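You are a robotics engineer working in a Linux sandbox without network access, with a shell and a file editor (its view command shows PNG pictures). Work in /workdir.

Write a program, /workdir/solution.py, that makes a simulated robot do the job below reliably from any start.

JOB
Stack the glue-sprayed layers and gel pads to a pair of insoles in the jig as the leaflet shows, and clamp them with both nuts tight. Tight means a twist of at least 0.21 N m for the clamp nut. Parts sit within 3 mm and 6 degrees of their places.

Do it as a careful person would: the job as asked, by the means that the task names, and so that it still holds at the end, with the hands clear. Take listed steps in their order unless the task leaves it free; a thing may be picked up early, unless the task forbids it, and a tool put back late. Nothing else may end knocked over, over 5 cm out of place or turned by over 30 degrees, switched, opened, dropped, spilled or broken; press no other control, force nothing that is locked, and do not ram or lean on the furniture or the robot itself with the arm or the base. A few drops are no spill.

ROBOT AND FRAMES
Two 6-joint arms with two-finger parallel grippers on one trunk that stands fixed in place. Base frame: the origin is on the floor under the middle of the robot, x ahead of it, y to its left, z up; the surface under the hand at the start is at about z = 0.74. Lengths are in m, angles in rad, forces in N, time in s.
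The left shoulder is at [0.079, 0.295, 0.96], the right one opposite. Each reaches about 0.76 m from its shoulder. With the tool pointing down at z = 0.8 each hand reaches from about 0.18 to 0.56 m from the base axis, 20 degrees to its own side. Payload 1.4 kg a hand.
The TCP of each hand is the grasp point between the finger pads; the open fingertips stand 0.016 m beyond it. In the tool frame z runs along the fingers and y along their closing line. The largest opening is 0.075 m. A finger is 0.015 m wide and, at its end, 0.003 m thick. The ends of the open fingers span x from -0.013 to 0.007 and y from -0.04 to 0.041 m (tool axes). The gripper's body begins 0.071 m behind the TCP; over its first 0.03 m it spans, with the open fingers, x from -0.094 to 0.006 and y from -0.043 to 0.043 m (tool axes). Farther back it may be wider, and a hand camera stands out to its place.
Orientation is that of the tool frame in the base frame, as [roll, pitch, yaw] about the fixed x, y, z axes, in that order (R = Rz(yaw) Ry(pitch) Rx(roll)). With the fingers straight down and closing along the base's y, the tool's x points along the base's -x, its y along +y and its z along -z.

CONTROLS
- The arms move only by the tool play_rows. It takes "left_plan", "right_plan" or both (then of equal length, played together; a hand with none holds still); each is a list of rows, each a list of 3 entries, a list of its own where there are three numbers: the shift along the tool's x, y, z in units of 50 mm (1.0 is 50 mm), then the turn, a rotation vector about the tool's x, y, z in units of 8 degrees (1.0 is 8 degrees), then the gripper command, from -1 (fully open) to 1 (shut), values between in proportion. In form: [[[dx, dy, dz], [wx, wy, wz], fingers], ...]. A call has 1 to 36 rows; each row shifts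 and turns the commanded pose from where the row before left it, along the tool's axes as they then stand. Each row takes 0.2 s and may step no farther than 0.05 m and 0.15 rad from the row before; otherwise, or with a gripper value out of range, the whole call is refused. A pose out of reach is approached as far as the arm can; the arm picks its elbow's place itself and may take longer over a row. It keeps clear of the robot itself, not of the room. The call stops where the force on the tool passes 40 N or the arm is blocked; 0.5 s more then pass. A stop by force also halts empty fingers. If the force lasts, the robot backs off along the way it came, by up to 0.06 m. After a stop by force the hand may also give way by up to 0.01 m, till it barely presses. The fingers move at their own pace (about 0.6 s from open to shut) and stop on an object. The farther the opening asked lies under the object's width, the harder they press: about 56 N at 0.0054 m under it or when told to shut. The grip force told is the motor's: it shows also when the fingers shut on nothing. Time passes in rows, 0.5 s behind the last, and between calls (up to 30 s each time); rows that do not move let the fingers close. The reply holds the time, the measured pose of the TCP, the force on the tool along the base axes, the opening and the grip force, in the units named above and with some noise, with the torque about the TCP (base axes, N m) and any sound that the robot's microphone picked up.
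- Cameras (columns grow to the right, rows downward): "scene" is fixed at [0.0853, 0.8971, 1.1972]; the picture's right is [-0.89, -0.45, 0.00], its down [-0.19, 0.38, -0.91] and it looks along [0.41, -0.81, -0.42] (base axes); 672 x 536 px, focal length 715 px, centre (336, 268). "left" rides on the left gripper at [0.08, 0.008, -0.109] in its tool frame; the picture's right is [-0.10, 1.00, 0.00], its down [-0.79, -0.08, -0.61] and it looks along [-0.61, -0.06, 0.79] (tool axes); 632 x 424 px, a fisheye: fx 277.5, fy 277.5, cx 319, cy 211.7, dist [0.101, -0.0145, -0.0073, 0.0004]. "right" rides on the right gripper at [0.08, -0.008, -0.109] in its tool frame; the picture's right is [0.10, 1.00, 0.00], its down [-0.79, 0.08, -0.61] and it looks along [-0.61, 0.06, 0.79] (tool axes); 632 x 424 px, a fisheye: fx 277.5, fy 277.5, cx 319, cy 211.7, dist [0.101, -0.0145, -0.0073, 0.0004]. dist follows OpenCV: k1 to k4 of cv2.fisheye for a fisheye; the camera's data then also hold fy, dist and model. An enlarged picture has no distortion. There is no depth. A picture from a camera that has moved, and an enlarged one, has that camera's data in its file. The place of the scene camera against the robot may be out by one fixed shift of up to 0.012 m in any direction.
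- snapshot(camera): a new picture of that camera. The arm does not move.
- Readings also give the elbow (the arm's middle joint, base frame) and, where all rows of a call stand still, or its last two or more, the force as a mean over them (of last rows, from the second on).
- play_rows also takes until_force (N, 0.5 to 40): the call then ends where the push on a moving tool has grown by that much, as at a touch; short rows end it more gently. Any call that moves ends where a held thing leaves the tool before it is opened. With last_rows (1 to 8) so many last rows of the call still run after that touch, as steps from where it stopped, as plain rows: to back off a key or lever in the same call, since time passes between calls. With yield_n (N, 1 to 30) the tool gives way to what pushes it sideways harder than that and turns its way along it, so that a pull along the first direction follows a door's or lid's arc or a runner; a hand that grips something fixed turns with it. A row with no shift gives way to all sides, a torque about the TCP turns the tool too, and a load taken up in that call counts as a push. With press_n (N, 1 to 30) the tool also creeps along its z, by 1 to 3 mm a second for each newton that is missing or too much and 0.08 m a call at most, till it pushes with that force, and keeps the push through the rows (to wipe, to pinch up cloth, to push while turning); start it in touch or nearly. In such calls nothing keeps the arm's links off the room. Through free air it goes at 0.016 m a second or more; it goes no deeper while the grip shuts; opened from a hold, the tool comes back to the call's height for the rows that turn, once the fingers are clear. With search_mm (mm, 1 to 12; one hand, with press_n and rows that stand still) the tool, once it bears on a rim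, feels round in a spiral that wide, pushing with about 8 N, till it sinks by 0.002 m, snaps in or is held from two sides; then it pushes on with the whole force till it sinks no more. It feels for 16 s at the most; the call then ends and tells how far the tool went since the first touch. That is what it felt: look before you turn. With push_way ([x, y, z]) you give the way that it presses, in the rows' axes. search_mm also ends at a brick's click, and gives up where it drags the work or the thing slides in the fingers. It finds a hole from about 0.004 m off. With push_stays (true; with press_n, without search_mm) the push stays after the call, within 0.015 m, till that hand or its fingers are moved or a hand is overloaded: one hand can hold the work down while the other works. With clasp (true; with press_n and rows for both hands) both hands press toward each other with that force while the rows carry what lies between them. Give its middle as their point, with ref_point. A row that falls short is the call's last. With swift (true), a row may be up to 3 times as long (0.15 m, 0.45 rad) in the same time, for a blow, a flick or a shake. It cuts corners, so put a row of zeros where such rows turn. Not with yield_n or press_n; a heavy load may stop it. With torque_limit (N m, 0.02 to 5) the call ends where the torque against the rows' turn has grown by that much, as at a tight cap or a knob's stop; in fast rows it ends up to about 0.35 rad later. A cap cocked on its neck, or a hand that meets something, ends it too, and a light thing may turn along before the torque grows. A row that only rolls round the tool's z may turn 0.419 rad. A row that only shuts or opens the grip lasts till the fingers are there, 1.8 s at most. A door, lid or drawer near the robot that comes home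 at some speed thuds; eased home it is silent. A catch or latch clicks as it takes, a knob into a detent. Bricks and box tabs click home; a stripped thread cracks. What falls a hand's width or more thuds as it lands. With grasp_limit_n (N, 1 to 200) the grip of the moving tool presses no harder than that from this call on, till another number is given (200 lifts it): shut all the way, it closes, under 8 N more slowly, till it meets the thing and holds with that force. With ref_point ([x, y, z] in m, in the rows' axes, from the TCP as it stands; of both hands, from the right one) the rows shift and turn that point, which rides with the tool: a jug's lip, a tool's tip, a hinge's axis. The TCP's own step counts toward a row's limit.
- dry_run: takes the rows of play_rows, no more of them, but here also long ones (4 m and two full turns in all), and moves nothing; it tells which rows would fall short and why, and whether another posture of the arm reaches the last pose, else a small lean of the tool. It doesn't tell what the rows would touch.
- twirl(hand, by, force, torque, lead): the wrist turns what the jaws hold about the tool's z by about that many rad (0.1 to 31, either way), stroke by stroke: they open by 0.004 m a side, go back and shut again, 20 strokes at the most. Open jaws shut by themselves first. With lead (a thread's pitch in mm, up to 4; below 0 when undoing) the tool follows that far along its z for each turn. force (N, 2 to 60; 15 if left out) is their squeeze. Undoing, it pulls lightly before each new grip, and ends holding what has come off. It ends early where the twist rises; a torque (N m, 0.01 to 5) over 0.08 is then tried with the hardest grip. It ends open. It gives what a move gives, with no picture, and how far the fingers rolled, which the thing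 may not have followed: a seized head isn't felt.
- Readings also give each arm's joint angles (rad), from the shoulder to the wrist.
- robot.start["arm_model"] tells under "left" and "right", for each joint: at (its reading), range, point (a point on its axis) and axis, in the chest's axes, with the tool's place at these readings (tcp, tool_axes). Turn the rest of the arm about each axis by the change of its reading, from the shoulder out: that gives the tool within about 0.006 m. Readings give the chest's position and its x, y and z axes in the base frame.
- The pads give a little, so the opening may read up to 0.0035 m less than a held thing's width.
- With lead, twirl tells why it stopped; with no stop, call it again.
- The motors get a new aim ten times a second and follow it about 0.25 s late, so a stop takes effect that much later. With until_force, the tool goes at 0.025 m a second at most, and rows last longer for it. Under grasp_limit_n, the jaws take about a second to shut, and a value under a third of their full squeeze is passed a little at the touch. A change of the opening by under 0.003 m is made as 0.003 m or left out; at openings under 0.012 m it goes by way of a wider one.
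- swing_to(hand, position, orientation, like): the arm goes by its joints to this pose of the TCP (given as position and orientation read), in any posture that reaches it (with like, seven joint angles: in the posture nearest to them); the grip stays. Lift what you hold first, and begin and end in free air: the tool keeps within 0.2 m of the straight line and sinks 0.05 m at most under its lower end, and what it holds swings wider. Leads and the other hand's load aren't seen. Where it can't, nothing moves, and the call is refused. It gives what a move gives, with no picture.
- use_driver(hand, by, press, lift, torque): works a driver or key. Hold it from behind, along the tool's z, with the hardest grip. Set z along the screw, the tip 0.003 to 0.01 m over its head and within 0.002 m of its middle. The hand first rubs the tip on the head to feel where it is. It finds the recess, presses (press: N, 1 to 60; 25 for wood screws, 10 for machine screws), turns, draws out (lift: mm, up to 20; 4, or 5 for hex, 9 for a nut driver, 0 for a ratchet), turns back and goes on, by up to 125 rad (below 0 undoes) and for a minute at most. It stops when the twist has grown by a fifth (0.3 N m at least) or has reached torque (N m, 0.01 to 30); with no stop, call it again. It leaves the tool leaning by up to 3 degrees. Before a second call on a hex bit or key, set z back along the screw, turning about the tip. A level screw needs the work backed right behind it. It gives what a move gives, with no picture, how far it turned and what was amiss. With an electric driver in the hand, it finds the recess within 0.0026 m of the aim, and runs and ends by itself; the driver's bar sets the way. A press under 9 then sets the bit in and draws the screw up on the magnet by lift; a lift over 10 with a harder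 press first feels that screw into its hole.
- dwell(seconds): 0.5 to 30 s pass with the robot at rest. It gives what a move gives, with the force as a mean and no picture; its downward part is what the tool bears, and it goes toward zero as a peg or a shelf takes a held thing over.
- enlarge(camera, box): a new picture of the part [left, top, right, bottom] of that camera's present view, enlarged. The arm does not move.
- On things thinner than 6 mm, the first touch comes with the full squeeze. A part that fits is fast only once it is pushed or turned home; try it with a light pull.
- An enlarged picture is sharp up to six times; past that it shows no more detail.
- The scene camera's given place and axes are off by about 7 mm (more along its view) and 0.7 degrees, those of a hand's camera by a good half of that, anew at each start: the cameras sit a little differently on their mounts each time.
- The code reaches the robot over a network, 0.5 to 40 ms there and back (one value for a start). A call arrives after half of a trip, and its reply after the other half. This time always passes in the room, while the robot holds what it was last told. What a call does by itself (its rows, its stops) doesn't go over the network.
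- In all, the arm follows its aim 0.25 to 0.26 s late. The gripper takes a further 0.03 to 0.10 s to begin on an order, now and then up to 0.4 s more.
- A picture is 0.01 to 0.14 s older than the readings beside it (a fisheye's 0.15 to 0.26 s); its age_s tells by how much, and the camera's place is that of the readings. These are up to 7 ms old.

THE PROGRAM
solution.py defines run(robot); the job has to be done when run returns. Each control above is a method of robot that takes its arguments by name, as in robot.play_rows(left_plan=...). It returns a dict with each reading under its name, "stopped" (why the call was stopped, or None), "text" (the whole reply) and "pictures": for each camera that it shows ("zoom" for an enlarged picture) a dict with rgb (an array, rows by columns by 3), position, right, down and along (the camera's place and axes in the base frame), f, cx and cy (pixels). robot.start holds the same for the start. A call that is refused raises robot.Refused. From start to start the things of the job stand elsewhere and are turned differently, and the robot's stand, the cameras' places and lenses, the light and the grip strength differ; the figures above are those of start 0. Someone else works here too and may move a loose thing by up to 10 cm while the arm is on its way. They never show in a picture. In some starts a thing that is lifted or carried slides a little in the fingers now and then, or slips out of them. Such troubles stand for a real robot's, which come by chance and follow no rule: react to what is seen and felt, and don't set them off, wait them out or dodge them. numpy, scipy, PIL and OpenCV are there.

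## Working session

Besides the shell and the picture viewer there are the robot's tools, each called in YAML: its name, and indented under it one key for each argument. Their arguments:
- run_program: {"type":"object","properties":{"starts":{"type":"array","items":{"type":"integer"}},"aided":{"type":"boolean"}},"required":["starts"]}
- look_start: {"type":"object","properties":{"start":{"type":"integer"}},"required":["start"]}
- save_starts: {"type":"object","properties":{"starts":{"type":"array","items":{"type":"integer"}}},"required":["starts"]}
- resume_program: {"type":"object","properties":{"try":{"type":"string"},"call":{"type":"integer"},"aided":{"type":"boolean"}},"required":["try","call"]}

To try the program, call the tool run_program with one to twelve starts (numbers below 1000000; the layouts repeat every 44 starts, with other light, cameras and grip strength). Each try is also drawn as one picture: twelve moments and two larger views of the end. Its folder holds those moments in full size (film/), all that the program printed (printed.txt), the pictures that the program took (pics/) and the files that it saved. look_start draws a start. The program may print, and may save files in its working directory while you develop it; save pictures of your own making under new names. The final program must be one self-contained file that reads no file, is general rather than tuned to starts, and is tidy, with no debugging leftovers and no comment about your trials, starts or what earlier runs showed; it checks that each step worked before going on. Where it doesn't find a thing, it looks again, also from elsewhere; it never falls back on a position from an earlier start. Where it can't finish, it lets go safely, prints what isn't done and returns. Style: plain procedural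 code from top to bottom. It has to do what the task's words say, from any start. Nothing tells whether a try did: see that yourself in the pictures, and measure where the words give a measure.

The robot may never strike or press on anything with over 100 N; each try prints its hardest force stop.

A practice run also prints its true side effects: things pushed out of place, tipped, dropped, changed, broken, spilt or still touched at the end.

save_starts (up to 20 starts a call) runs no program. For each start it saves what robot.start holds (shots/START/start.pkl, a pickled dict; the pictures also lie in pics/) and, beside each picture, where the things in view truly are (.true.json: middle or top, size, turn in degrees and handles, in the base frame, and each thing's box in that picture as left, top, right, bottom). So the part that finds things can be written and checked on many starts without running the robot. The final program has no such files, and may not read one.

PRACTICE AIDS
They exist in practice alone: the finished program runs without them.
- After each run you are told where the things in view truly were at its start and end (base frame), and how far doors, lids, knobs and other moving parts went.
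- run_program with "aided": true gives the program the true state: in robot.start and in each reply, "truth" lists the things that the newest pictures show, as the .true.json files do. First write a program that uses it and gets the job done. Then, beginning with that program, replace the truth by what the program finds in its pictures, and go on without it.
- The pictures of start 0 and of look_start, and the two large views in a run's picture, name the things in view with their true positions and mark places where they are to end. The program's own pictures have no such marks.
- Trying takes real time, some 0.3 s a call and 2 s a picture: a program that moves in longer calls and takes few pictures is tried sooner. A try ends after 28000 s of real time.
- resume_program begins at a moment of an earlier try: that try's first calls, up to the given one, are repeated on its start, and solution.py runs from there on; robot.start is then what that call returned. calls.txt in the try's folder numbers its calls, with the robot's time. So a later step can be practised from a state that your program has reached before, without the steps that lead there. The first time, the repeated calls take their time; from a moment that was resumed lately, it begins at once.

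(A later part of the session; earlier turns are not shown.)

run_program:
  starts: [105,108,104,146,155,156,157,158,160,161,162,163]

```text
start 105: the program ran to its end; ended at 1633 s after 888 calls; force stops 0; side effects: none; picture: runs/061_start105/film.png
truly, at the start (base frame, m): lay-up jig middle [0.645, -0.04, 0.772], turned -90.0 degrees; left-foot fibre board middle [0.69, 0.173, 0.758], turned -87.0 degrees; left-foot cut-out foam layer middle [0.686, 0.273, 0.759], turned -87.0 degrees; left-foot top cover middle [0.681, 0.373, 0.758], turned -87.0 degrees; left-foot press block middle [0.526, 0.21, 0.756], turned 3.0 degrees; heel gel pad middle [0.552, 0.386, 0.758], turned -87.0 degrees; arch gel pad middle [0.484, 0.393, 0.758], turned -87.0 degrees; ball gel pad middle [0.481, 0.343, 0.758], turned -87.0 degrees; toe gel pad middle [0.551, 0.339, 0.758], turned -87.0 degrees; right-foot fibre board middle [0.671, -0.241, 0.758], turned -90.0 degrees; right-foot cut-out foam layer middle [0.671, -0.341, 0.759], turned -90.0 degrees; right-foot top cover middle [0.671, -0.441, 0.758], turned -90.0 degrees; right-foot press block middle [0.509, -0.286, 0.756], turned 180.0 degrees; heel gel pad middle [0.543, -0.46, 0.758], turned -90.0 degrees; arch gel pad middle [0.475, -0.47, 0.758], turned -90.0 degrees; ball gel pad middle [0.47, -0.42, 0.758], turned -90.0 degrees
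truly, at the end (base frame, m): lay-up jig middle [0.633, -0.041, 0.772], turned -90.0 degrees; left-foot fibre board middle [0.632, 0.011, 0.755], turned -90.0 degrees; left-foot cut-out foam layer middle [0.632, 0.012, 0.759], turned -89.0 degrees; left-foot top cover middle [0.634, 0.011, 0.763], turned -90.0 degrees; left-foot press block middle [0.634, 0.011, 0.772], turned -90.0 degrees; right-foot fibre board middle [0.633, -0.093, 0.755], turned -90.0 degrees; right-foot cut-out foam layer middle [0.632, -0.094, 0.759], turned -90.0 degrees; right-foot top cover middle [0.632, -0.094, 0.763], turned -90.0 degrees; right-foot press block middle [0.634, -0.093, 0.772], turned -89.0 degrees; clamp bar middle [0.633, -0.042, 0.783], turned -90.0 degrees; clamp nut middle [0.633, 0.062, 0.795], turned -124.0 degrees; clamp nut middle [0.633, -0.144, 0.795], turned 80.0 degrees; left-foot layer board middle [0.62, 0.264, 0.748], turned -87.0 degrees; right-foot layer board middle [0.605, -0.335, 0.748], turned -90.0 degrees; work t-shirt middle [0.803, 0.581, 0.788], its own corners (two of the hem, then the upper outer ends) [[0.811, 0.487, 0.748], [0.783, 0.592, 0.746], [0.932, 0.501, 0.756], [0.743, 0.512, 0.745]], the middle of its top edge [0.835, 0.692, 0.748], 12% lying open; laundry tub middle [0.825, 0.59, 0.782], turned 0.0 degrees
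The insoles are laid up and both nuts are tight.

start 108: the program ran to its end; ended at 1836 s after 925 calls; force stops 2, the hardest at 42 N; side effects: none; picture: runs/061_start108/film.png
truly, at the start (base frame, m): lay-up jig middle [0.465, -0.09, 0.772], turned 91.0 degrees; left-foot fibre board middle [0.522, 0.127, 0.758], turned -87.0 degrees; left-foot cut-out foam layer middle [0.517, 0.226, 0.759], turned -87.0 degrees; left-foot top cover middle [0.511, 0.326, 0.758], turned -87.0 degrees; left-foot press block middle [0.357, 0.162, 0.756], turned 3.0 degrees; heel gel pad middle [0.382, 0.338, 0.758], turned -87.0 degrees; arch gel pad middle [0.314, 0.345, 0.758], turned -87.0 degrees; ball gel pad middle [0.311, 0.294, 0.758], turned -87.0 degrees; toe gel pad middle [0.382, 0.291, 0.758], turned -87.0 degrees; right-foot fibre board middle [0.506, -0.31, 0.758], turned -91.0 degrees; right-foot cut-out foam layer middle [0.504, -0.41, 0.759], turned -91.0 degrees; right-foot top cover middle [0.502, -0.51, 0.758], turned -91.0 degrees; right-foot press block middle [0.342, -0.352, 0.756], turned 179.0 degrees; heel gel pad middle [0.373, -0.527, 0.758], turned -91.0 degrees; arch gel pad middle [0.305, -0.536, 0.758], turned -91.0 degrees; ball gel pad middle [0.301, -0.485, 0.758], turned -91.0 degrees
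truly, at the end (base frame, m): lay-up jig middle [0.447, -0.09, 0.772], turned 90.0 degrees; left-foot fibre board middle [0.445, -0.14, 0.755], turned 91.0 degrees; left-foot cut-out foam layer middle [0.446, -0.14, 0.759], turned 91.0 degrees; left-foot top cover middle [0.446, -0.141, 0.763], turned 91.0 degrees; left-foot press block middle [0.448, -0.142, 0.772], turned 90.0 degrees; right-foot fibre board middle [0.445, -0.037, 0.755], turned 90.0 degrees; right-foot cut-out foam layer middle [0.445, -0.036, 0.759], turned 91.0 degrees; right-foot top cover middle [0.447, -0.037, 0.763], turned 90.0 degrees; right-foot press block middle [0.448, -0.037, 0.772], turned 90.0 degrees; clamp bar middle [0.447, -0.089, 0.783], turned -90.0 degrees; clamp nut middle [0.447, 0.013, 0.795], turned -141.0 degrees; clamp nut middle [0.447, -0.193, 0.795], turned 76.0 degrees; left-foot layer board middle [0.451, 0.217, 0.748], turned -87.0 degrees; right-foot layer board middle [0.438, -0.403, 0.748], turned -91.0 degrees; work t-shirt middle [0.653, 0.531, 0.788], its own corners (two of the hem, then the upper outer ends) [[0.661, 0.437, 0.748], [0.633, 0.542, 0.746], [0.782, 0.451, 0.756], [0.593, 0.463, 0.745]], the middle of its top edge [0.685, 0.642, 0.748], 12% lying open
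Trying again: stopped in row 3 (left hand): the force on the tool passed its limit at 40 N (the readings are from after the stop); the commanded pose is now the measured one
Trying again: stopped in row 3 (right hand): the force on the tool passed its limit at 42 N (the readings are from after the stop); the commanded pose is now the measured one
Trying again: stopped in row 9 (left hand): the held thing left the tool; the commanded pose is now the measured one
Trying again: the bar hasn't gone down over the stud
The insoles are laid up and both nuts are tight.
solution.py:2219: RuntimeWarning: invalid value encountered in arccos
  LOG('GRIP rod', ARMS[hand]["width"] * 1000, np.arccos(-grasp[2, 2]) / DEG)

start 104: the program crashed; ended at 1680 s after 849 calls; force stops 0; side effects: none; picture: runs/061_start104/film.png
truly, at the start (base frame, m): lay-up jig middle [0.576, 0.01, 0.772], turned 176.0 degrees; left-foot fibre board middle [0.616, 0.214, 0.758], turned -90.0 degrees; left-foot cut-out foam layer middle [0.616, 0.314, 0.759], turned -90.0 degrees; left-foot top cover middle [0.617, 0.414, 0.758], turned -90.0 degrees; left-foot press block middle [0.453, 0.259, 0.756], turned 0.0 degrees; heel gel pad middle [0.489, 0.434, 0.758], turned -90.0 degrees; arch gel pad middle [0.421, 0.444, 0.758], turned -90.0 degrees; ball gel pad middle [0.415, 0.394, 0.758], turned -90.0 degrees; toe gel pad middle [0.485, 0.387, 0.758], turned -90.0 degrees; right-foot fibre board middle [0.621, -0.191, 0.758], turned -90.0 degrees; right-foot cut-out foam layer middle [0.621, -0.291, 0.759], turned -90.0 degrees; right-foot top cover middle [0.621, -0.391, 0.758], turned -90.0 degrees; right-foot press block middle [0.459, -0.236, 0.756], turned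 180.0 degrees; heel gel pad middle [0.493, -0.41, 0.758], turned -90.0 degrees; arch gel pad middle [0.425, -0.42, 0.758], turned -90.0 degrees; ball gel pad middle [0.42, -0.37, 0.758], turned -90.0 degrees
truly, at the end (base frame, m): lay-up jig middle [0.41, 0.001, 0.771], turned 175.0 degrees; left-foot fibre board middle [0.463, -0.004, 0.755], turned 175.0 degrees; left-foot cut-out foam layer middle [0.463, -0.004, 0.759], turned 175.0 degrees; left-foot top cover middle [0.462, -0.005, 0.763], turned 175.0 degrees; left-foot press block middle [0.461, -0.004, 0.771], turned 175.0 degrees; right-foot fibre board middle [0.358, 0.005, 0.754], turned 175.0 degrees; right-foot cut-out foam layer middle [0.357, 0.004, 0.757], turned 176.0 degrees; right-foot top cover middle [0.358, 0.004, 0.761], turned 175.0 degrees; right-foot press block middle [0.359, 0.005, 0.77], turned 175.0 degrees; clamp bar middle [0.409, 0.001, 0.782], turned 175.0 degrees; clamp nut middle [0.307, 0.01, 0.793], turned -75.0 degrees; clamp nut middle [0.512, -0.008, 0.796], turned 61.0 degrees; left-foot layer board middle [0.55, 0.308, 0.748], turned -90.0 degrees; right-foot layer board middle [0.555, -0.285, 0.748], turned -90.0 degrees; work t-shirt middle [0.753, 0.631, 0.788], its own corners (two of the hem, then the upper outer ends) [[0.761, 0.537, 0.748], [0.734, 0.642, 0.746], [0.882, 0.551, 0.756], [0.693, 0.562, 0.745]], the middle of its top edge [0.785, 0.742, 0.748], 12% lying open
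Trying again: the right nut isn't on its stud
Traceback (most recent call last):
  File "solution.py", line 2427, in run
    _run(Counted(robot));CHECK('end')
    ~~~~^^^^^^^^^^^^^^^^
  File "solution.py", line 2352, in run
    clamp(robot)
    ~~~~~^^^^^^^
  File "solution.py", line 2310, in clamp
    do(robot, tighten_nut, hand, hand + " nut")
    ~~^^^^^^^^^^^^^^^^^^^^^^^^^^^^^^^^^^^^^^^^^
  File "solution.py", line 2269, in do
    step(robot, hand, name)
    ~~~~^^^^^^^^^^^^^^^^^^^
  File "solution.py", line 2083, in tighten_nut
    start_nut(robot, hand, name)
    ~~~~~~~~~^^^^^^^^^^^^^^^^^^^
  File "solution.py", line 2063, in start_nut
    locate(robot, hand, name)
    ~~~~~~^^^^^^^^^^^^^^^^^^^
  File "solution.py", line 1366, in locate
    if examine(robot, hand, name, place) > 0.7 - 0.03 * number:
       ~~~~~~~^^^^^^^^^^^^^^^^^^^^^^^^^^
  File "solution.py", line 1309, in examine
    view = look(robot, hand)
  File "solution.py", line 1079, in look
    seen = fit([view], THINGS, known, {}, ROUGH, (7, 4))[0]
           ~~~^^^^^^^^^^^^^^^^^^^^^^^^^^^^^^^^^^^^^^^^^^
  File "solution.py", line 821, in fit
    for name, rows in visible_edges(view, things, names).items() if len(rows)]
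                      ~~~~~~~~~~~~~^^^^^^^^^^^^^^^^^^^^^
  File "solution.py", line 390, in visible_edges
    points = np.vstack([apply(things[name]["pose"], rows[:, :3]) for name, rows in zip(names, edges)])
ValueError: need at least one array to concatenate

start 146: the program ran to its end; ended at 1621 s after 864 calls; force stops 0; side effects: none; picture: runs/061_start146/film.png
truly, at the start (base frame, m): lay-up jig middle [0.595, 0.01, 0.772], turned -90.0 degrees; left-foot fibre board middle [0.633, 0.22, 0.758], turned -88.0 degrees; left-foot cut-out foam layer middle [0.63, 0.32, 0.759], turned -88.0 degrees; left-foot top cover middle [0.627, 0.42, 0.758], turned -88.0 degrees; left-foot press block middle [0.469, 0.259, 0.756], turned 2.0 degrees; heel gel pad middle [0.498, 0.434, 0.758], turned -88.0 degrees; arch gel pad middle [0.429, 0.442, 0.758], turned -88.0 degrees; ball gel pad middle [0.426, 0.392, 0.758], turned -88.0 degrees; toe gel pad middle [0.496, 0.387, 0.758], turned -88.0 degrees; right-foot fibre board middle [0.623, -0.202, 0.758], turned -93.0 degrees; right-foot cut-out foam layer middle [0.619, -0.302, 0.759], turned -93.0 degrees; right-foot top cover middle [0.614, -0.402, 0.758], turned -93.0 degrees; right-foot press block middle [0.459, -0.24, 0.756], turned 177.0 degrees; heel gel pad middle [0.485, -0.415, 0.758], turned -93.0 degrees; arch gel pad middle [0.417, -0.422, 0.758], turned -93.0 degrees; ball gel pad middle [0.414, -0.372, 0.758], turned -93.0 degrees
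truly, at the end (base frame, m): lay-up jig middle [0.579, 0.009, 0.772], turned -90.0 degrees; left-foot fibre board middle [0.58, 0.059, 0.755], turned -90.0 degrees; left-foot cut-out foam layer middle [0.579, 0.06, 0.759], turned -90.0 degrees; left-foot top cover middle [0.579, 0.061, 0.763], turned -90.0 degrees; left-foot press block middle [0.579, 0.061, 0.772], turned -90.0 degrees; right-foot fibre board middle [0.579, -0.044, 0.755], turned -91.0 degrees; right-foot cut-out foam layer middle [0.578, -0.044, 0.759], turned -90.0 degrees; right-foot top cover middle [0.58, -0.043, 0.763], turned -90.0 degrees; right-foot press block middle [0.58, -0.044, 0.772], turned -90.0 degrees; clamp bar middle [0.579, 0.009, 0.783], turned -90.0 degrees; clamp nut middle [0.58, 0.112, 0.795], turned -44.0 degrees; clamp nut middle [0.579, -0.094, 0.795], turned -153.0 degrees; left-foot layer board middle [0.564, 0.311, 0.748], turned -88.0 degrees; right-foot layer board middle [0.552, -0.293, 0.748], turned -93.0 degrees; work t-shirt middle [0.753, 0.631, 0.788], its own corners (two of the hem, then the upper outer ends) [[0.761, 0.537, 0.748], [0.734, 0.642, 0.746], [0.882, 0.551, 0.756], [0.693, 0.562, 0.745]], the middle of its top edge [0.785, 0.742, 0.748], 12% lying open
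Trying again: the right toe doesn't lie flush in its cut-out
Trying again: the bar hasn't gone down over the stud
The insoles are laid up and both nuts are tight.

start 155: the program ran to its end; ended at 1568 s after 833 calls; force stops 0; side effects: none; picture: runs/061_start155/film.png
truly, at the start (base frame, m): lay-up jig middle [0.545, 0.06, 0.772], turned -90.0 degrees; left-foot fibre board middle [0.581, 0.27, 0.758], turned -87.0 degrees; left-foot cut-out foam layer middle [0.576, 0.37, 0.759], turned -87.0 degrees; left-foot top cover middle [0.572, 0.47, 0.758], turned -87.0 degrees; left-foot press block middle [0.416, 0.307, 0.756], turned 3.0 degrees; heel gel pad middle [0.443, 0.483, 0.758], turned -87.0 degrees; arch gel pad middle [0.374, 0.49, 0.758], turned -87.0 degrees; ball gel pad middle [0.372, 0.44, 0.758], turned -87.0 degrees; toe gel pad middle [0.442, 0.436, 0.758], turned -87.0 degrees; right-foot fibre board middle [0.571, -0.152, 0.758], turned -93.0 degrees; right-foot cut-out foam layer middle [0.566, -0.252, 0.759], turned -93.0 degrees; right-foot top cover middle [0.561, -0.352, 0.758], turned -93.0 degrees; right-foot press block middle [0.406, -0.188, 0.756], turned 177.0 degrees; heel gel pad middle [0.431, -0.364, 0.758], turned -93.0 degrees; arch gel pad middle [0.363, -0.371, 0.758], turned -93.0 degrees; ball gel pad middle [0.36, -0.32, 0.758], turned -93.0 degrees
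truly, at the end (base frame, m): lay-up jig middle [0.531, 0.059, 0.772], turned -90.0 degrees; left-foot fibre board middle [0.53, 0.112, 0.755], turned -90.0 degrees; left-foot cut-out foam layer middle [0.531, 0.112, 0.759], turned -90.0 degrees; left-foot top cover middle [0.532, 0.112, 0.763], turned -90.0 degrees; left-foot press block middle [0.532, 0.112, 0.772], turned -90.0 degrees; right-foot fibre board middle [0.53, 0.007, 0.755], turned -89.0 degrees; right-foot cut-out foam layer middle [0.53, 0.008, 0.759], turned -90.0 degrees; right-foot top cover middle [0.533, 0.007, 0.763], turned -90.0 degrees; right-foot press block middle [0.533, 0.007, 0.772], turned -90.0 degrees; clamp bar middle [0.532, 0.059, 0.783], turned -90.0 degrees; clamp nut middle [0.532, 0.162, 0.795], turned 116.0 degrees; clamp nut middle [0.531, -0.044, 0.795], turned -81.0 degrees; right-foot layer board middle [0.5, -0.243, 0.748], turned -93.0 degrees; left-foot layer board middle [0.51, 0.361, 0.748], turned -87.0 degrees; work t-shirt middle [0.703, 0.681, 0.788], its own corners (two of the hem, then the upper outer ends) [[0.711, 0.587, 0.748], [0.684, 0.692, 0.746], [0.832, 0.601, 0.756], [0.643, 0.613, 0.745]], the middle of its top edge [0.735, 0.792, 0.748], 12% lying open
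Trying again: stopped in row 9 (right hand): the held thing left the tool; the commanded pose is now the measured one
Trying again: stopped in row 8 (right hand): the held thing left the tool; the commanded pose is now the measured one
The insoles are laid up and both nuts are tight.

start 156: the program ran to its end; ended at 1549 s after 816 calls; force stops 0; side effects: none; picture: runs/061_start156/film.png
truly, at the start (base frame, m): lay-up jig middle [0.595, 0.01, 0.772], turned -90.0 degrees; left-foot fibre board middle [0.615, 0.21, 0.758], turned -92.0 degrees; left-foot cut-out foam layer middle [0.619, 0.31, 0.759], turned -92.0 degrees; left-foot top cover middle [0.623, 0.41, 0.758], turned -92.0 degrees; left-foot press block middle [0.454, 0.261, 0.756], turned -2.0 degrees; heel gel pad middle [0.495, 0.434, 0.758], turned -92.0 degrees; arch gel pad middle [0.427, 0.446, 0.758], turned -92.0 degrees; ball gel pad middle [0.42, 0.397, 0.758], turned -92.0 degrees; toe gel pad middle [0.49, 0.387, 0.758], turned -92.0 degrees; right-foot fibre board middle [0.615, -0.196, 0.758], turned -89.0 degrees; right-foot cut-out foam layer middle [0.616, -0.296, 0.759], turned -89.0 degrees; right-foot top cover middle [0.618, -0.396, 0.758], turned -89.0 degrees; right-foot press block middle [0.453, -0.243, 0.756], turned -179.0 degrees; heel gel pad middle [0.49, -0.417, 0.758], turned -89.0 degrees; arch gel pad middle [0.422, -0.428, 0.758], turned -89.0 degrees; ball gel pad middle [0.416, -0.378, 0.758], turned -89.0 degrees
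truly, at the end (base frame, m): lay-up jig middle [0.581, 0.008, 0.772], turned -89.0 degrees; left-foot fibre board middle [0.58, 0.061, 0.755], turned -89.0 degrees; left-foot cut-out foam layer middle [0.58, 0.061, 0.759], turned -89.0 degrees; left-foot top cover middle [0.579, 0.061, 0.763], turned -89.0 degrees; left-foot press block middle [0.581, 0.06, 0.772], turned -90.0 degrees; right-foot fibre board middle [0.582, -0.045, 0.755], turned -89.0 degrees; right-foot cut-out foam layer middle [0.581, -0.045, 0.759], turned -90.0 degrees; right-foot top cover middle [0.582, -0.044, 0.763], turned -89.0 degrees; right-foot press block middle [0.582, -0.045, 0.772], turned -89.0 degrees; clamp bar middle [0.58, 0.008, 0.783], turned -89.0 degrees; clamp nut middle [0.58, 0.111, 0.795], turned 84.0 degrees; clamp nut middle [0.582, -0.095, 0.795], turned -131.0 degrees; left-foot layer board middle [0.552, 0.306, 0.748], turned -92.0 degrees; right-foot layer board middle [0.55, -0.291, 0.748], turned -89.0 degrees; work t-shirt middle [0.753, 0.631, 0.788], its own corners (two of the hem, then the upper outer ends) [[0.761, 0.537, 0.748], [0.734, 0.642, 0.746], [0.882, 0.551, 0.756], [0.693, 0.562, 0.745]], the middle of its top edge [0.785, 0.742, 0.748], 12% lying open
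Trying again: stopped in row 9 (left hand): the held thing left the tool; the commanded pose is now the measured one
The insoles are laid up and both nuts are tight.

start 157: the program ran to its end; ended at 1513 s after 808 calls; force stops 0; side effects: none; picture: runs/061_start157/film.png
truly, at the start (base frame, m): lay-up jig middle [0.595, 0.01, 0.772], turned -90.0 degrees; left-foot fibre board middle [0.631, 0.22, 0.758], turned -86.0 degrees; left-foot cut-out foam layer middle [0.625, 0.32, 0.759], turned -86.0 degrees; left-foot top cover middle [0.618, 0.42, 0.758], turned -86.0 degrees; left-foot press block middle [0.466, 0.254, 0.756], turned 4.0 degrees; heel gel pad middle [0.488, 0.43, 0.758], turned -86.0 degrees; arch gel pad middle [0.42, 0.435, 0.758], turned -86.0 degrees; ball gel pad middle [0.418, 0.385, 0.758], turned -86.0 degrees; toe gel pad middle [0.489, 0.383, 0.758], turned -86.0 degrees; right-foot fibre board middle [0.621, -0.191, 0.758], turned -90.0 degrees; right-foot cut-out foam layer middle [0.621, -0.291, 0.759], turned -90.0 degrees; right-foot top cover middle [0.621, -0.391, 0.758], turned -90.0 degrees; right-foot press block middle [0.459, -0.236, 0.756], turned 180.0 degrees; heel gel pad middle [0.493, -0.41, 0.758], turned -90.0 degrees; arch gel pad middle [0.425, -0.42, 0.758], turned -90.0 degrees; ball gel pad middle [0.42, -0.37, 0.758], turned -90.0 degrees
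truly, at the end (base frame, m): lay-up jig middle [0.58, 0.011, 0.772], turned -92.0 degrees; left-foot fibre board middle [0.583, 0.063, 0.755], turned -93.0 degrees; left-foot cut-out foam layer middle [0.581, 0.064, 0.759], turned -92.0 degrees; left-foot top cover middle [0.584, 0.064, 0.763], turned -93.0 degrees; left-foot press block middle [0.583, 0.064, 0.772], turned -93.0 degrees; right-foot fibre board middle [0.577, -0.041, 0.755], turned -92.0 degrees; right-foot cut-out foam layer middle [0.577, -0.041, 0.759], turned -92.0 degrees; right-foot top cover middle [0.579, -0.041, 0.763], turned -92.0 degrees; right-foot press block middle [0.578, -0.042, 0.772], turned -92.0 degrees; clamp bar middle [0.58, 0.011, 0.783], turned -92.0 degrees; clamp nut middle [0.584, 0.114, 0.795], turned 157.0 degrees; clamp nut middle [0.576, -0.092, 0.795], turned -171.0 degrees; left-foot layer board middle [0.559, 0.309, 0.748], turned -86.0 degrees; right-foot layer board middle [0.555, -0.285, 0.748], turned -90.0 degrees; work t-shirt middle [0.753, 0.631, 0.788], its own corners (two of the hem, then the upper outer ends) [[0.761, 0.537, 0.748], [0.734, 0.642, 0.746], [0.882, 0.551, 0.756], [0.693, 0.562, 0.745]], the middle of its top edge [0.785, 0.742, 0.748], 12% lying open
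The insoles are laid up and both nuts are tight.

start 158: the program ran to its end; ended at 1667 s after 945 calls; force stops 1, the hardest at 40 N; side effects: none; picture: runs/061_start158/film.png
truly, at the start (base frame, m): lay-up jig middle [0.645, -0.04, 0.772], turned -90.0 degrees; left-foot fibre board middle [0.697, 0.169, 0.758], turned -86.0 degrees; left-foot cut-out foam layer middle [0.691, 0.269, 0.759], turned -86.0 degrees; left-foot top cover middle [0.685, 0.369, 0.758], turned -86.0 degrees; left-foot press block middle [0.532, 0.203, 0.756], turned 4.0 degrees; heel gel pad middle [0.555, 0.379, 0.758], turned -86.0 degrees; arch gel pad middle [0.487, 0.385, 0.758], turned -86.0 degrees; ball gel pad middle [0.485, 0.335, 0.758], turned -86.0 degrees; toe gel pad middle [0.555, 0.332, 0.758], turned -86.0 degrees; right-foot fibre board middle [0.671, -0.241, 0.758], turned -90.0 degrees; right-foot cut-out foam layer middle [0.671, -0.341, 0.759], turned -90.0 degrees; right-foot top cover middle [0.671, -0.441, 0.758], turned -90.0 degrees; right-foot press block middle [0.509, -0.286, 0.756], turned 180.0 degrees; heel gel pad middle [0.543, -0.46, 0.758], turned -90.0 degrees; arch gel pad middle [0.475, -0.47, 0.758], turned -90.0 degrees; ball gel pad middle [0.47, -0.42, 0.758], turned -90.0 degrees
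truly, at the end (base frame, m): lay-up jig middle [0.631, -0.039, 0.772], turned -91.0 degrees; left-foot fibre board middle [0.632, 0.014, 0.755], turned -90.0 degrees; left-foot cut-out foam layer middle [0.632, 0.014, 0.759], turned -90.0 degrees; left-foot top cover middle [0.631, 0.014, 0.763], turned -91.0 degrees; left-foot press block middle [0.634, 0.014, 0.772], turned -91.0 degrees; right-foot fibre board middle [0.63, -0.09, 0.755], turned -90.0 degrees; right-foot cut-out foam layer middle [0.63, -0.091, 0.759], turned -91.0 degrees; right-foot top cover middle [0.631, -0.09, 0.763], turned -91.0 degrees; right-foot press block middle [0.631, -0.091, 0.772], turned -90.0 degrees; clamp bar middle [0.631, -0.039, 0.783], turned -91.0 degrees; clamp nut middle [0.632, 0.064, 0.795], turned -139.0 degrees; clamp nut middle [0.63, -0.142, 0.794], turned -74.0 degrees; right-foot layer board middle [0.605, -0.335, 0.748], turned -90.0 degrees; left-foot layer board middle [0.625, 0.259, 0.748], turned -86.0 degrees; work t-shirt middle [0.803, 0.581, 0.788], its own corners (two of the hem, then the upper outer ends) [[0.811, 0.487, 0.748], [0.783, 0.592, 0.746], [0.932, 0.501, 0.756], [0.743, 0.512, 0.745]], the middle of its top edge [0.835, 0.692, 0.748], 12% lying open
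Trying again: the right hand doesn't reach [ 0.52 -0.54  0.79]
Trying again: stopped in row 4 (right hand): the force on the tool passed its limit at 40 N (the readings are from after the stop); the commanded pose is now the measured one
The insoles are laid up and both nuts are tight.

start 160: the program ran to its end; ended at 1517 s after 815 calls; force stops 0; side effects: none; picture: runs/061_start160/film.png
truly, at the start (base frame, m): lay-up jig middle [0.545, 0.06, 0.772], turned -90.0 degrees; left-foot fibre board middle [0.575, 0.263, 0.758], turned -88.0 degrees; left-foot cut-out foam layer middle [0.572, 0.363, 0.759], turned -88.0 degrees; left-foot top cover middle [0.569, 0.462, 0.758], turned -88.0 degrees; left-foot press block middle [0.411, 0.302, 0.756], turned 2.0 degrees; heel gel pad middle [0.44, 0.477, 0.758], turned -88.0 degrees; arch gel pad middle [0.371, 0.485, 0.758], turned -88.0 degrees; ball gel pad middle [0.368, 0.435, 0.758], turned -88.0 degrees; toe gel pad middle [0.438, 0.43, 0.758], turned -88.0 degrees; right-foot fibre board middle [0.571, -0.141, 0.758], turned -90.0 degrees; right-foot cut-out foam layer middle [0.571, -0.241, 0.759], turned -90.0 degrees; right-foot top cover middle [0.571, -0.341, 0.758], turned -90.0 degrees; right-foot press block middle [0.409, -0.185, 0.756], turned 180.0 degrees; heel gel pad middle [0.443, -0.36, 0.758], turned -90.0 degrees; arch gel pad middle [0.375, -0.37, 0.758], turned -90.0 degrees; ball gel pad middle [0.37, -0.32, 0.758], turned -90.0 degrees
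truly, at the end (base frame, m): lay-up jig middle [0.527, 0.057, 0.772], turned -89.0 degrees; left-foot fibre board middle [0.526, 0.11, 0.755], turned -88.0 degrees; left-foot cut-out foam layer middle [0.525, 0.11, 0.759], turned -89.0 degrees; left-foot top cover middle [0.526, 0.11, 0.763], turned -89.0 degrees; left-foot press block middle [0.525, 0.11, 0.772], turned -89.0 degrees; right-foot fibre board middle [0.526, 0.004, 0.755], turned -89.0 degrees; right-foot cut-out foam layer middle [0.526, 0.005, 0.759], turned -90.0 degrees; right-foot top cover middle [0.528, 0.005, 0.763], turned -89.0 degrees; right-foot press block middle [0.526, 0.005, 0.772], turned -89.0 degrees; clamp bar middle [0.526, 0.058, 0.783], turned -89.0 degrees; clamp nut middle [0.525, 0.16, 0.795], turned -177.0 degrees; clamp nut middle [0.528, -0.046, 0.795], turned -4.0 degrees; left-foot layer board middle [0.506, 0.354, 0.748], turned -88.0 degrees; right-foot layer board middle [0.505, -0.235, 0.748], turned -90.0 degrees; lay-up leaflet middle [0.798, -0.026, 0.873], turned -91.0 degrees; work t-shirt middle [0.702, 0.682, 0.788], its own corners (two of the hem, then the upper outer ends) [[0.711, 0.588, 0.748], [0.683, 0.692, 0.746], [0.831, 0.601, 0.756], [0.643, 0.613, 0.745]], the middle of its top edge [0.735, 0.792, 0.748], 12% lying open
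The insoles are laid up and both nuts are tight.
Sliding the jig: stopped in row 6 (right hand): the held thing left the tool; the commanded pose is now the measured one

start 161: the program ran to its end; ended at 1542 s after 846 calls; force stops 0; side effects: none; picture: runs/061_start161/film.png
truly, at the start (base frame, m): lay-up jig middle [0.595, 0.01, 0.772], turned -90.0 degrees; left-foot fibre board middle [0.629, 0.221, 0.758], turned -86.0 degrees; left-foot cut-out foam layer middle [0.623, 0.32, 0.759], turned -86.0 degrees; left-foot top cover middle [0.617, 0.42, 0.758], turned -86.0 degrees; left-foot press block middle [0.464, 0.255, 0.756], turned 4.0 degrees; heel gel pad middle [0.487, 0.431, 0.758], turned -86.0 degrees; arch gel pad middle [0.419, 0.437, 0.758], turned -86.0 degrees; ball gel pad middle [0.417, 0.387, 0.758], turned -86.0 degrees; toe gel pad middle [0.487, 0.384, 0.758], turned -86.0 degrees; right-foot fibre board middle [0.621, -0.191, 0.758], turned -90.0 degrees; right-foot cut-out foam layer middle [0.621, -0.291, 0.759], turned -90.0 degrees; right-foot top cover middle [0.621, -0.391, 0.758], turned -90.0 degrees; right-foot press block middle [0.459, -0.236, 0.756], turned 180.0 degrees; heel gel pad middle [0.493, -0.41, 0.758], turned -90.0 degrees; arch gel pad middle [0.425, -0.42, 0.758], turned -90.0 degrees; ball gel pad middle [0.42, -0.37, 0.758], turned -90.0 degrees
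truly, at the end (base frame, m): lay-up jig middle [0.583, 0.008, 0.772], turned -91.0 degrees; left-foot fibre board middle [0.583, 0.061, 0.755], turned -91.0 degrees; left-foot cut-out foam layer middle [0.583, 0.061, 0.759], turned -91.0 degrees; left-foot top cover middle [0.586, 0.061, 0.763], turned -91.0 degrees; left-foot press block middle [0.584, 0.062, 0.772], turned -91.0 degrees; right-foot fibre board middle [0.581, -0.044, 0.755], turned -91.0 degrees; right-foot cut-out foam layer middle [0.581, -0.044, 0.759], turned -92.0 degrees; right-foot top cover middle [0.583, -0.044, 0.763], turned -91.0 degrees; right-foot press block middle [0.582, -0.044, 0.772], turned -91.0 degrees; clamp bar middle [0.583, 0.009, 0.783], turned -91.0 degrees; clamp nut middle [0.585, 0.111, 0.795], turned -30.0 degrees; clamp nut middle [0.581, -0.095, 0.795], turned -60.0 degrees; left-foot layer board middle [0.557, 0.31, 0.748], turned -86.0 degrees; right-foot layer board middle [0.555, -0.285, 0.748], turned -90.0 degrees; work t-shirt middle [0.753, 0.631, 0.788], its own corners (two of the hem, then the upper outer ends) [[0.761, 0.537, 0.748], [0.734, 0.642, 0.746], [0.882, 0.551, 0.756], [0.693, 0.562, 0.745]], the middle of its top edge [0.785, 0.742, 0.748], 12% lying open
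Trying again: the left heel doesn't lie flush in its cut-out
Trying again: the left block isn't where it was
The insoles are laid up and both nuts are tight.

start 162: the program ran to its end; ended at 1566 s after 842 calls; force stops 0; side effects: none; picture: runs/061_start162/film.png
truly, at the start (base frame, m): lay-up jig middle [0.545, 0.06, 0.772], turned -90.0 degrees; left-foot fibre board middle [0.575, 0.269, 0.758], turned -88.0 degrees; left-foot cut-out foam layer middle [0.571, 0.369, 0.759], turned -88.0 degrees; left-foot top cover middle [0.568, 0.469, 0.758], turned -88.0 degrees; left-foot press block middle [0.411, 0.308, 0.756], turned 2.0 degrees; heel gel pad middle [0.439, 0.484, 0.758], turned -88.0 degrees; arch gel pad middle [0.371, 0.492, 0.758], turned -88.0 degrees; ball gel pad middle [0.367, 0.441, 0.758], turned -88.0 degrees; toe gel pad middle [0.438, 0.437, 0.758], turned -88.0 degrees; right-foot fibre board middle [0.557, -0.152, 0.758], turned -92.0 degrees; right-foot cut-out foam layer middle [0.554, -0.252, 0.759], turned -92.0 degrees; right-foot top cover middle [0.551, -0.352, 0.758], turned -92.0 degrees; right-foot press block middle [0.393, -0.192, 0.756], turned 178.0 degrees; heel gel pad middle [0.422, -0.367, 0.758], turned -92.0 degrees; arch gel pad middle [0.354, -0.375, 0.758], turned -92.0 degrees; ball gel pad middle [0.35, -0.325, 0.758], turned -92.0 degrees
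truly, at the end (base frame, m): lay-up jig middle [0.531, 0.06, 0.772], turned -91.0 degrees; left-foot fibre board middle [0.532, 0.111, 0.755], turned -91.0 degrees; left-foot cut-out foam layer middle [0.531, 0.112, 0.759], turned -91.0 degrees; left-foot top cover middle [0.533, 0.112, 0.763], turned -91.0 degrees; left-foot press block middle [0.531, 0.112, 0.772], turned -91.0 degrees; right-foot fibre board middle [0.53, 0.008, 0.755], turned -91.0 degrees; right-foot cut-out foam layer middle [0.53, 0.008, 0.759], turned -91.0 degrees; right-foot top cover middle [0.529, 0.007, 0.763], turned -91.0 degrees; right-foot press block middle [0.531, 0.007, 0.772], turned -91.0 degrees; clamp bar middle [0.53, 0.06, 0.783], turned -91.0 degrees; clamp nut middle [0.533, 0.163, 0.795], turned -123.0 degrees; clamp nut middle [0.529, -0.043, 0.795], turned -171.0 degrees; right-foot layer board middle [0.488, -0.244, 0.748], turned -92.0 degrees; left-foot layer board middle [0.505, 0.361, 0.748], turned -88.0 degrees; work t-shirt middle [0.703, 0.681, 0.788], its own corners (two of the hem, then the upper outer ends) [[0.711, 0.587, 0.748], [0.684, 0.692, 0.746], [0.832, 0.601, 0.756], [0.643, 0.613, 0.745]], the middle of its top edge [0.735, 0.792, 0.748], 12% lying open
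Trying again: the fingers missed the left nut on its stud
The insoles are laid up and both nuts are tight.

start 163: the program ran to its end; ended at 1532 s after 803 calls; force stops 0; side effects: none; picture: runs/061_start163/film.png
truly, at the start (base frame, m): lay-up jig middle [0.595, 0.01, 0.772], turned -90.0 degrees; left-foot fibre board middle [0.622, 0.211, 0.758], turned -90.0 degrees; left-foot cut-out foam layer middle [0.622, 0.311, 0.759], turned -90.0 degrees; left-foot top cover middle [0.622, 0.411, 0.758], turned -90.0 degrees; left-foot press block middle [0.459, 0.255, 0.756], turned 0.0 degrees; heel gel pad middle [0.493, 0.43, 0.758], turned -90.0 degrees; arch gel pad middle [0.425, 0.44, 0.758], turned -90.0 degrees; ball gel pad middle [0.42, 0.39, 0.758], turned -90.0 degrees; toe gel pad middle [0.49, 0.383, 0.758], turned -90.0 degrees; right-foot fibre board middle [0.612, -0.209, 0.758], turned -87.0 degrees; right-foot cut-out foam layer middle [0.617, -0.309, 0.759], turned -87.0 degrees; right-foot top cover middle [0.622, -0.409, 0.758], turned -87.0 degrees; right-foot press block middle [0.452, -0.261, 0.756], turned -177.0 degrees; heel gel pad middle [0.494, -0.434, 0.758], turned -87.0 degrees; arch gel pad middle [0.427, -0.447, 0.758], turned -87.0 degrees; ball gel pad middle [0.419, -0.397, 0.758], turned -87.0 degrees
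truly, at the end (base frame, m): lay-up jig middle [0.584, 0.008, 0.772], turned -89.0 degrees; left-foot fibre board middle [0.583, 0.061, 0.755], turned -89.0 degrees; left-foot cut-out foam layer middle [0.583, 0.06, 0.759], turned -89.0 degrees; left-foot top cover middle [0.584, 0.06, 0.763], turned -89.0 degrees; left-foot press block middle [0.584, 0.06, 0.772], turned -89.0 degrees; right-foot fibre board middle [0.584, -0.044, 0.755], turned -89.0 degrees; right-foot cut-out foam layer middle [0.583, -0.045, 0.759], turned -90.0 degrees; right-foot top cover middle [0.586, -0.044, 0.763], turned -89.0 degrees; right-foot press block middle [0.585, -0.044, 0.772], turned -89.0 degrees; clamp bar middle [0.583, 0.008, 0.783], turned 91.0 degrees; clamp nut middle [0.583, 0.111, 0.795], turned -167.0 degrees; clamp nut middle [0.585, -0.095, 0.795], turned 0.0 degrees; left-foot layer board middle [0.555, 0.305, 0.748], turned -90.0 degrees; right-foot layer board middle [0.55, -0.306, 0.748], turned -87.0 degrees; work t-shirt middle [0.753, 0.631, 0.788], its own corners (two of the hem, then the upper outer ends) [[0.761, 0.537, 0.748], [0.734, 0.642, 0.746], [0.882, 0.551, 0.756], [0.693, 0.562, 0.745]], the middle of its top edge [0.785, 0.742, 0.748], 12% lying open
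Trying again: the bar isn't where it was
The insoles are laid up and both nuts are tight.
```

```bash
cd /workdir; grep -n "MISHAP" runs/061_start104/log.txt; tail -45 runs/061_start104/log.txt | cut -c1-260
```

```text
695:[819] MISHAP the right nut isn't on its stud
[792] look left [8.5 5.9 4.0 1.8 22.6 8.8] Lboard:79/0.85 Lfoam:82/0.55 Lcover:73/0.96 Lblock:121/0.97 Rboard:58/0.64 Rfoam:113/0.80 Rcover:115/0.71 Rblock:201/0.97 jig:295/0.83 Rnut:14/0.93 Lnut:139/0.89 bar:61/0.80 ODD 
[793] look zoom left [8.9 5.9 3.7 3.4 20.3 7.1] Lboard:78/0.90 Lfoam:83/0.60 Lcover:75/0.95 Lblock:121/0.86 Rboard:91/0.62 Rfoam:188/0.72 Rcover:193/0.74 Rblock:285/0.72 jig:390/0.72 Rnut:11/0.82 Lnut:278/0.73 bar:126/0.68
[793] NUT 278/0.73 [-0.5 0.2 47.9] [409 6.5] -96.38 1.17 39.11
[793] === checkpoint left nut clock 1565.00 real 2659 cpu 110
[798] camera right 0.77 [12.6 3.5 1.4 -0.3 13.8 14.4]
[798] look right [10.3 3.9 0.2 0.0 13.4 15.2] Ltray:170/0.76 Lblock:110/0.96 Rboard:43/0.51 Rfoam:19/0.58 Rcover:39/0.92 Rblock:81/0.90 jig:108/0.82 Rnut:163/0.84 bar:150/0.73 ODD Rtray:20/0.15
[799] look zoom right [10.2 2.9 0.1 0.4 12.8 13.5] Ltray:248/0.82 Lblock:132/0.97 Rboard:42/0.57 Rfoam:19/0.53 Rcover:39/0.90 Rblock:81/0.90 jig:165/0.84 Rnut:328/0.88 bar:208/0.79
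[799] NUT 328/0.88 [-0.0 -0.1 48.9] [409 4.8] -96.45 1.05 38.53
[802] camera right 0.70 [11.2 3.9 0.2 2.4 17.3 10.7]
[802] look right [9.2 4.4 0.5 2.9 17.4 11.8] Ltray:104/0.80 Lboard:92/0.48 Lfoam:89/0.66 Lcover:102/0.46 Lblock:181/0.91 Rboard:90/0.44 Rfoam:90/0.59 Rcover:95/0.65 Rblock:172/0.98 jig:225/0.60 Lnut:163/0.83 Rnut:157/0.89 bar:251/0.83 ODD 
[803] look zoom right [9.4 4.5 0.5 2.0 16.6 14.3] Ltray:145/0.75 Lboard:120/0.50 Lfoam:115/0.59 Lcover:138/0.44 Lblock:242/0.68 Rboard:91/0.44 Rfoam:90/0.60 Rcover:95/0.65 Rblock:174/0.97 jig:282/0.63 Lnut:163/0.81 Rnut:314/0.86 bar:296/0.82
[803] NUT 314/0.86 [0.8 -0.2 48.9] [409 5.2] -96.38 0.61 38.33
[804] settled 1 [0.1 2.4 -0.7]
[806] stroke 27.20 [-6.6 2.8 -1.4]
[810] camera right 0.70 [12.1 3.9 0.3 3.0 17.3 13.5]
[810] look right [9.4 4.3 0.6 3.8 17.7 14.7] Ltray:103/0.79 Lboard:94/0.40 Lfoam:90/0.53 Lcover:105/0.51 Lblock:182/0.91 Rboard:91/0.58 Rfoam:91/0.64 Rcover:97/0.60 Rblock:179/0.97 jig:276/0.62 Lnut:163/0.80 Rnut:157/0.84 bar:240/0.86 ODD 
[811] look zoom right [9.6 4.4 0.5 2.9 17.9 15.7] Ltray:143/0.80 Lboard:124/0.36 Lfoam:119/0.40 Lcover:144/0.53 Lblock:247/0.82 Rboard:92/0.57 Rfoam:92/0.65 Rcover:97/0.61 Rblock:179/0.97 jig:369/0.69 Lnut:163/0.77 Rnut:326/0.92 bar:306/0.84
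[811] NUT 326/0.92 [0.3 -0.1 48.5] [410 5.3] -96.45 0.86 37.91
[812] settled 1 [2.2 0.6 -0.5]
[814] stroke 28.90 [-2.1 2.6 -0.6]
[818] camera right 0.55 [12.2 2.9 1.6 5.3 9.5 9.4]
[818] FOLLOW jig 1681 0.48 [4.3 -8.4 0.0 0.0 0.0 -0.9]
[818] FOLLOW jig 1682 0.71 [3.4 -9.3 -0.0 0.0 0.0 -0.7]
[818] look right [0.8 0.6 2.0 -0.7 8.2 1.6] Ltray:107/0.83 Rboard:105/0.40 Rcover:100/0.42 Rnut:136/0.18 bar:244/0.82 ODD Lboard:72/0.24 Lfoam:76/0.21 Lcover:91/0.24 Lblock:174/0.15 Rfoam:100/0.30 Rblock:189/0.13 jig:222/0.15 Lnut:162/0.31
[819] look zoom right [0.8 0.9 2.1 -2.4 6.8 2.3] Ltray:151/0.83 Rboard:105/0.38 Rcover:100/0.44 Rnut:281/0.17 bar:314/0.72
[819] NUT 147/0.16 [-0.9 1.1 45.6] [410 5.3] -96.45 1.34 37.20
[819] MISHAP the right nut isn't on its stud
[824] camera right 0.68 [16.1 2.5 4.4 -6.7 18.2 10.2]
[824] look right [13.6 1.2 2.6 -5.1 19.4 3.9] Lblock:205/0.88 Rtray:125/0.85 Rboard:47/0.91 Rfoam:73/0.85 Rblock:201/0.99 jig:381/0.79 Lnut:139/0.90 ODD Lboard:102/0.26 Lfoam:54/0.37 Lcover:53/0.36 Rcover:48/0.17 bar:221/0.39
[824] seed right nut 0.35 0.59 [537 8.9] False
[824] seed right nut 0.12 0.54 [561 20.9] False
[826] camera right 0.80 [11.8 4.3 3.7 -19.5 11.3 0.8]
[826] look right [9.6 2.1 2.6 -18.2 12.3 1.9] Ltray:160/0.84 Lboard:110/0.69 Lfoam:62/0.92 Lcover:63/0.63 Lblock:202/0.92 Rtray:140/0.61 Rboard:21/1.00 Rblock:111/0.86 jig:196/0.87 bar:151/0.81 ODD 
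[829] camera right 0.77 [10.9 2.0 5.1 -10.9 3.7 4.4]
[829] look right [10.1 1.1 3.9 -11.5 5.4 2.2] Lfoam:10/0.40 Lcover:44/0.48 Lblock:136/0.50 Rtray:86/0.95 Rboard:105/0.70 Rfoam:73/0.78 Rcover:85/0.81 Rblock:219/0.87 jig:343/0.76 bar:192/0.85 Lnut:152/0.85 ODD Lboard:40/0.35
[830] EXAMINE right nut (0.08 0.27) [8.9 2.7 5.7] 0.40 75 0.52 [520 -5.2 18.8] lean 55.68 42.62
[832] camera right 0.78 [12.7 4.1 3.9 -15.7 18.7 -2.6]
[832] look right [10.7 1.8 2.2 -14.2 19.9 -2.5] Lboard:109/0.68 Lfoam:54/0.94 Lcover:59/0.59 Lblock:201/0.95 Rtray:139/0.71 Rboard:27/0.56 Rblock:119/0.79 jig:212/0.84 bar:159/0.58 ODD 
[835] camera right 0.79 [10.8 1.6 4.8 -11.9 7.6 3.0]
[835] look right [9.5 0.4 2.8 -10.8 10.6 2.3] Ltray:60/0.72 Lboard:40/0.82 Lfoam:9/0.67 Lblock:146/0.57 Rtray:81/0.95 Rboard:105/0.73 Rfoam:81/0.77 Rcover:95/0.79 Rblock:219/0.92 jig:345/0.72 bar:185/0.91 Lnut:152/0.89 ODD Lcover:46/0.35
[836] EXAMINE right nut (0.09 0.18) [8.8 6.1 1.7] 0.34 66 0.61 [518 -10.1 25.5] lean 55.91 60.17
[838] look right [-2.1 -1.4 2.1 -2.2 -1.4 -2.7] Rtray:204/0.97 ODD 
[838] seed right nut 0.16 0.45 [303 -568] False
[838] seed right nut 0.14 0.37 [301 -596] False
[840] look right [-0.2 -0.9 0.0 -2.2 0.4 -1.2] Rtray:42/1.00 ODD 
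```

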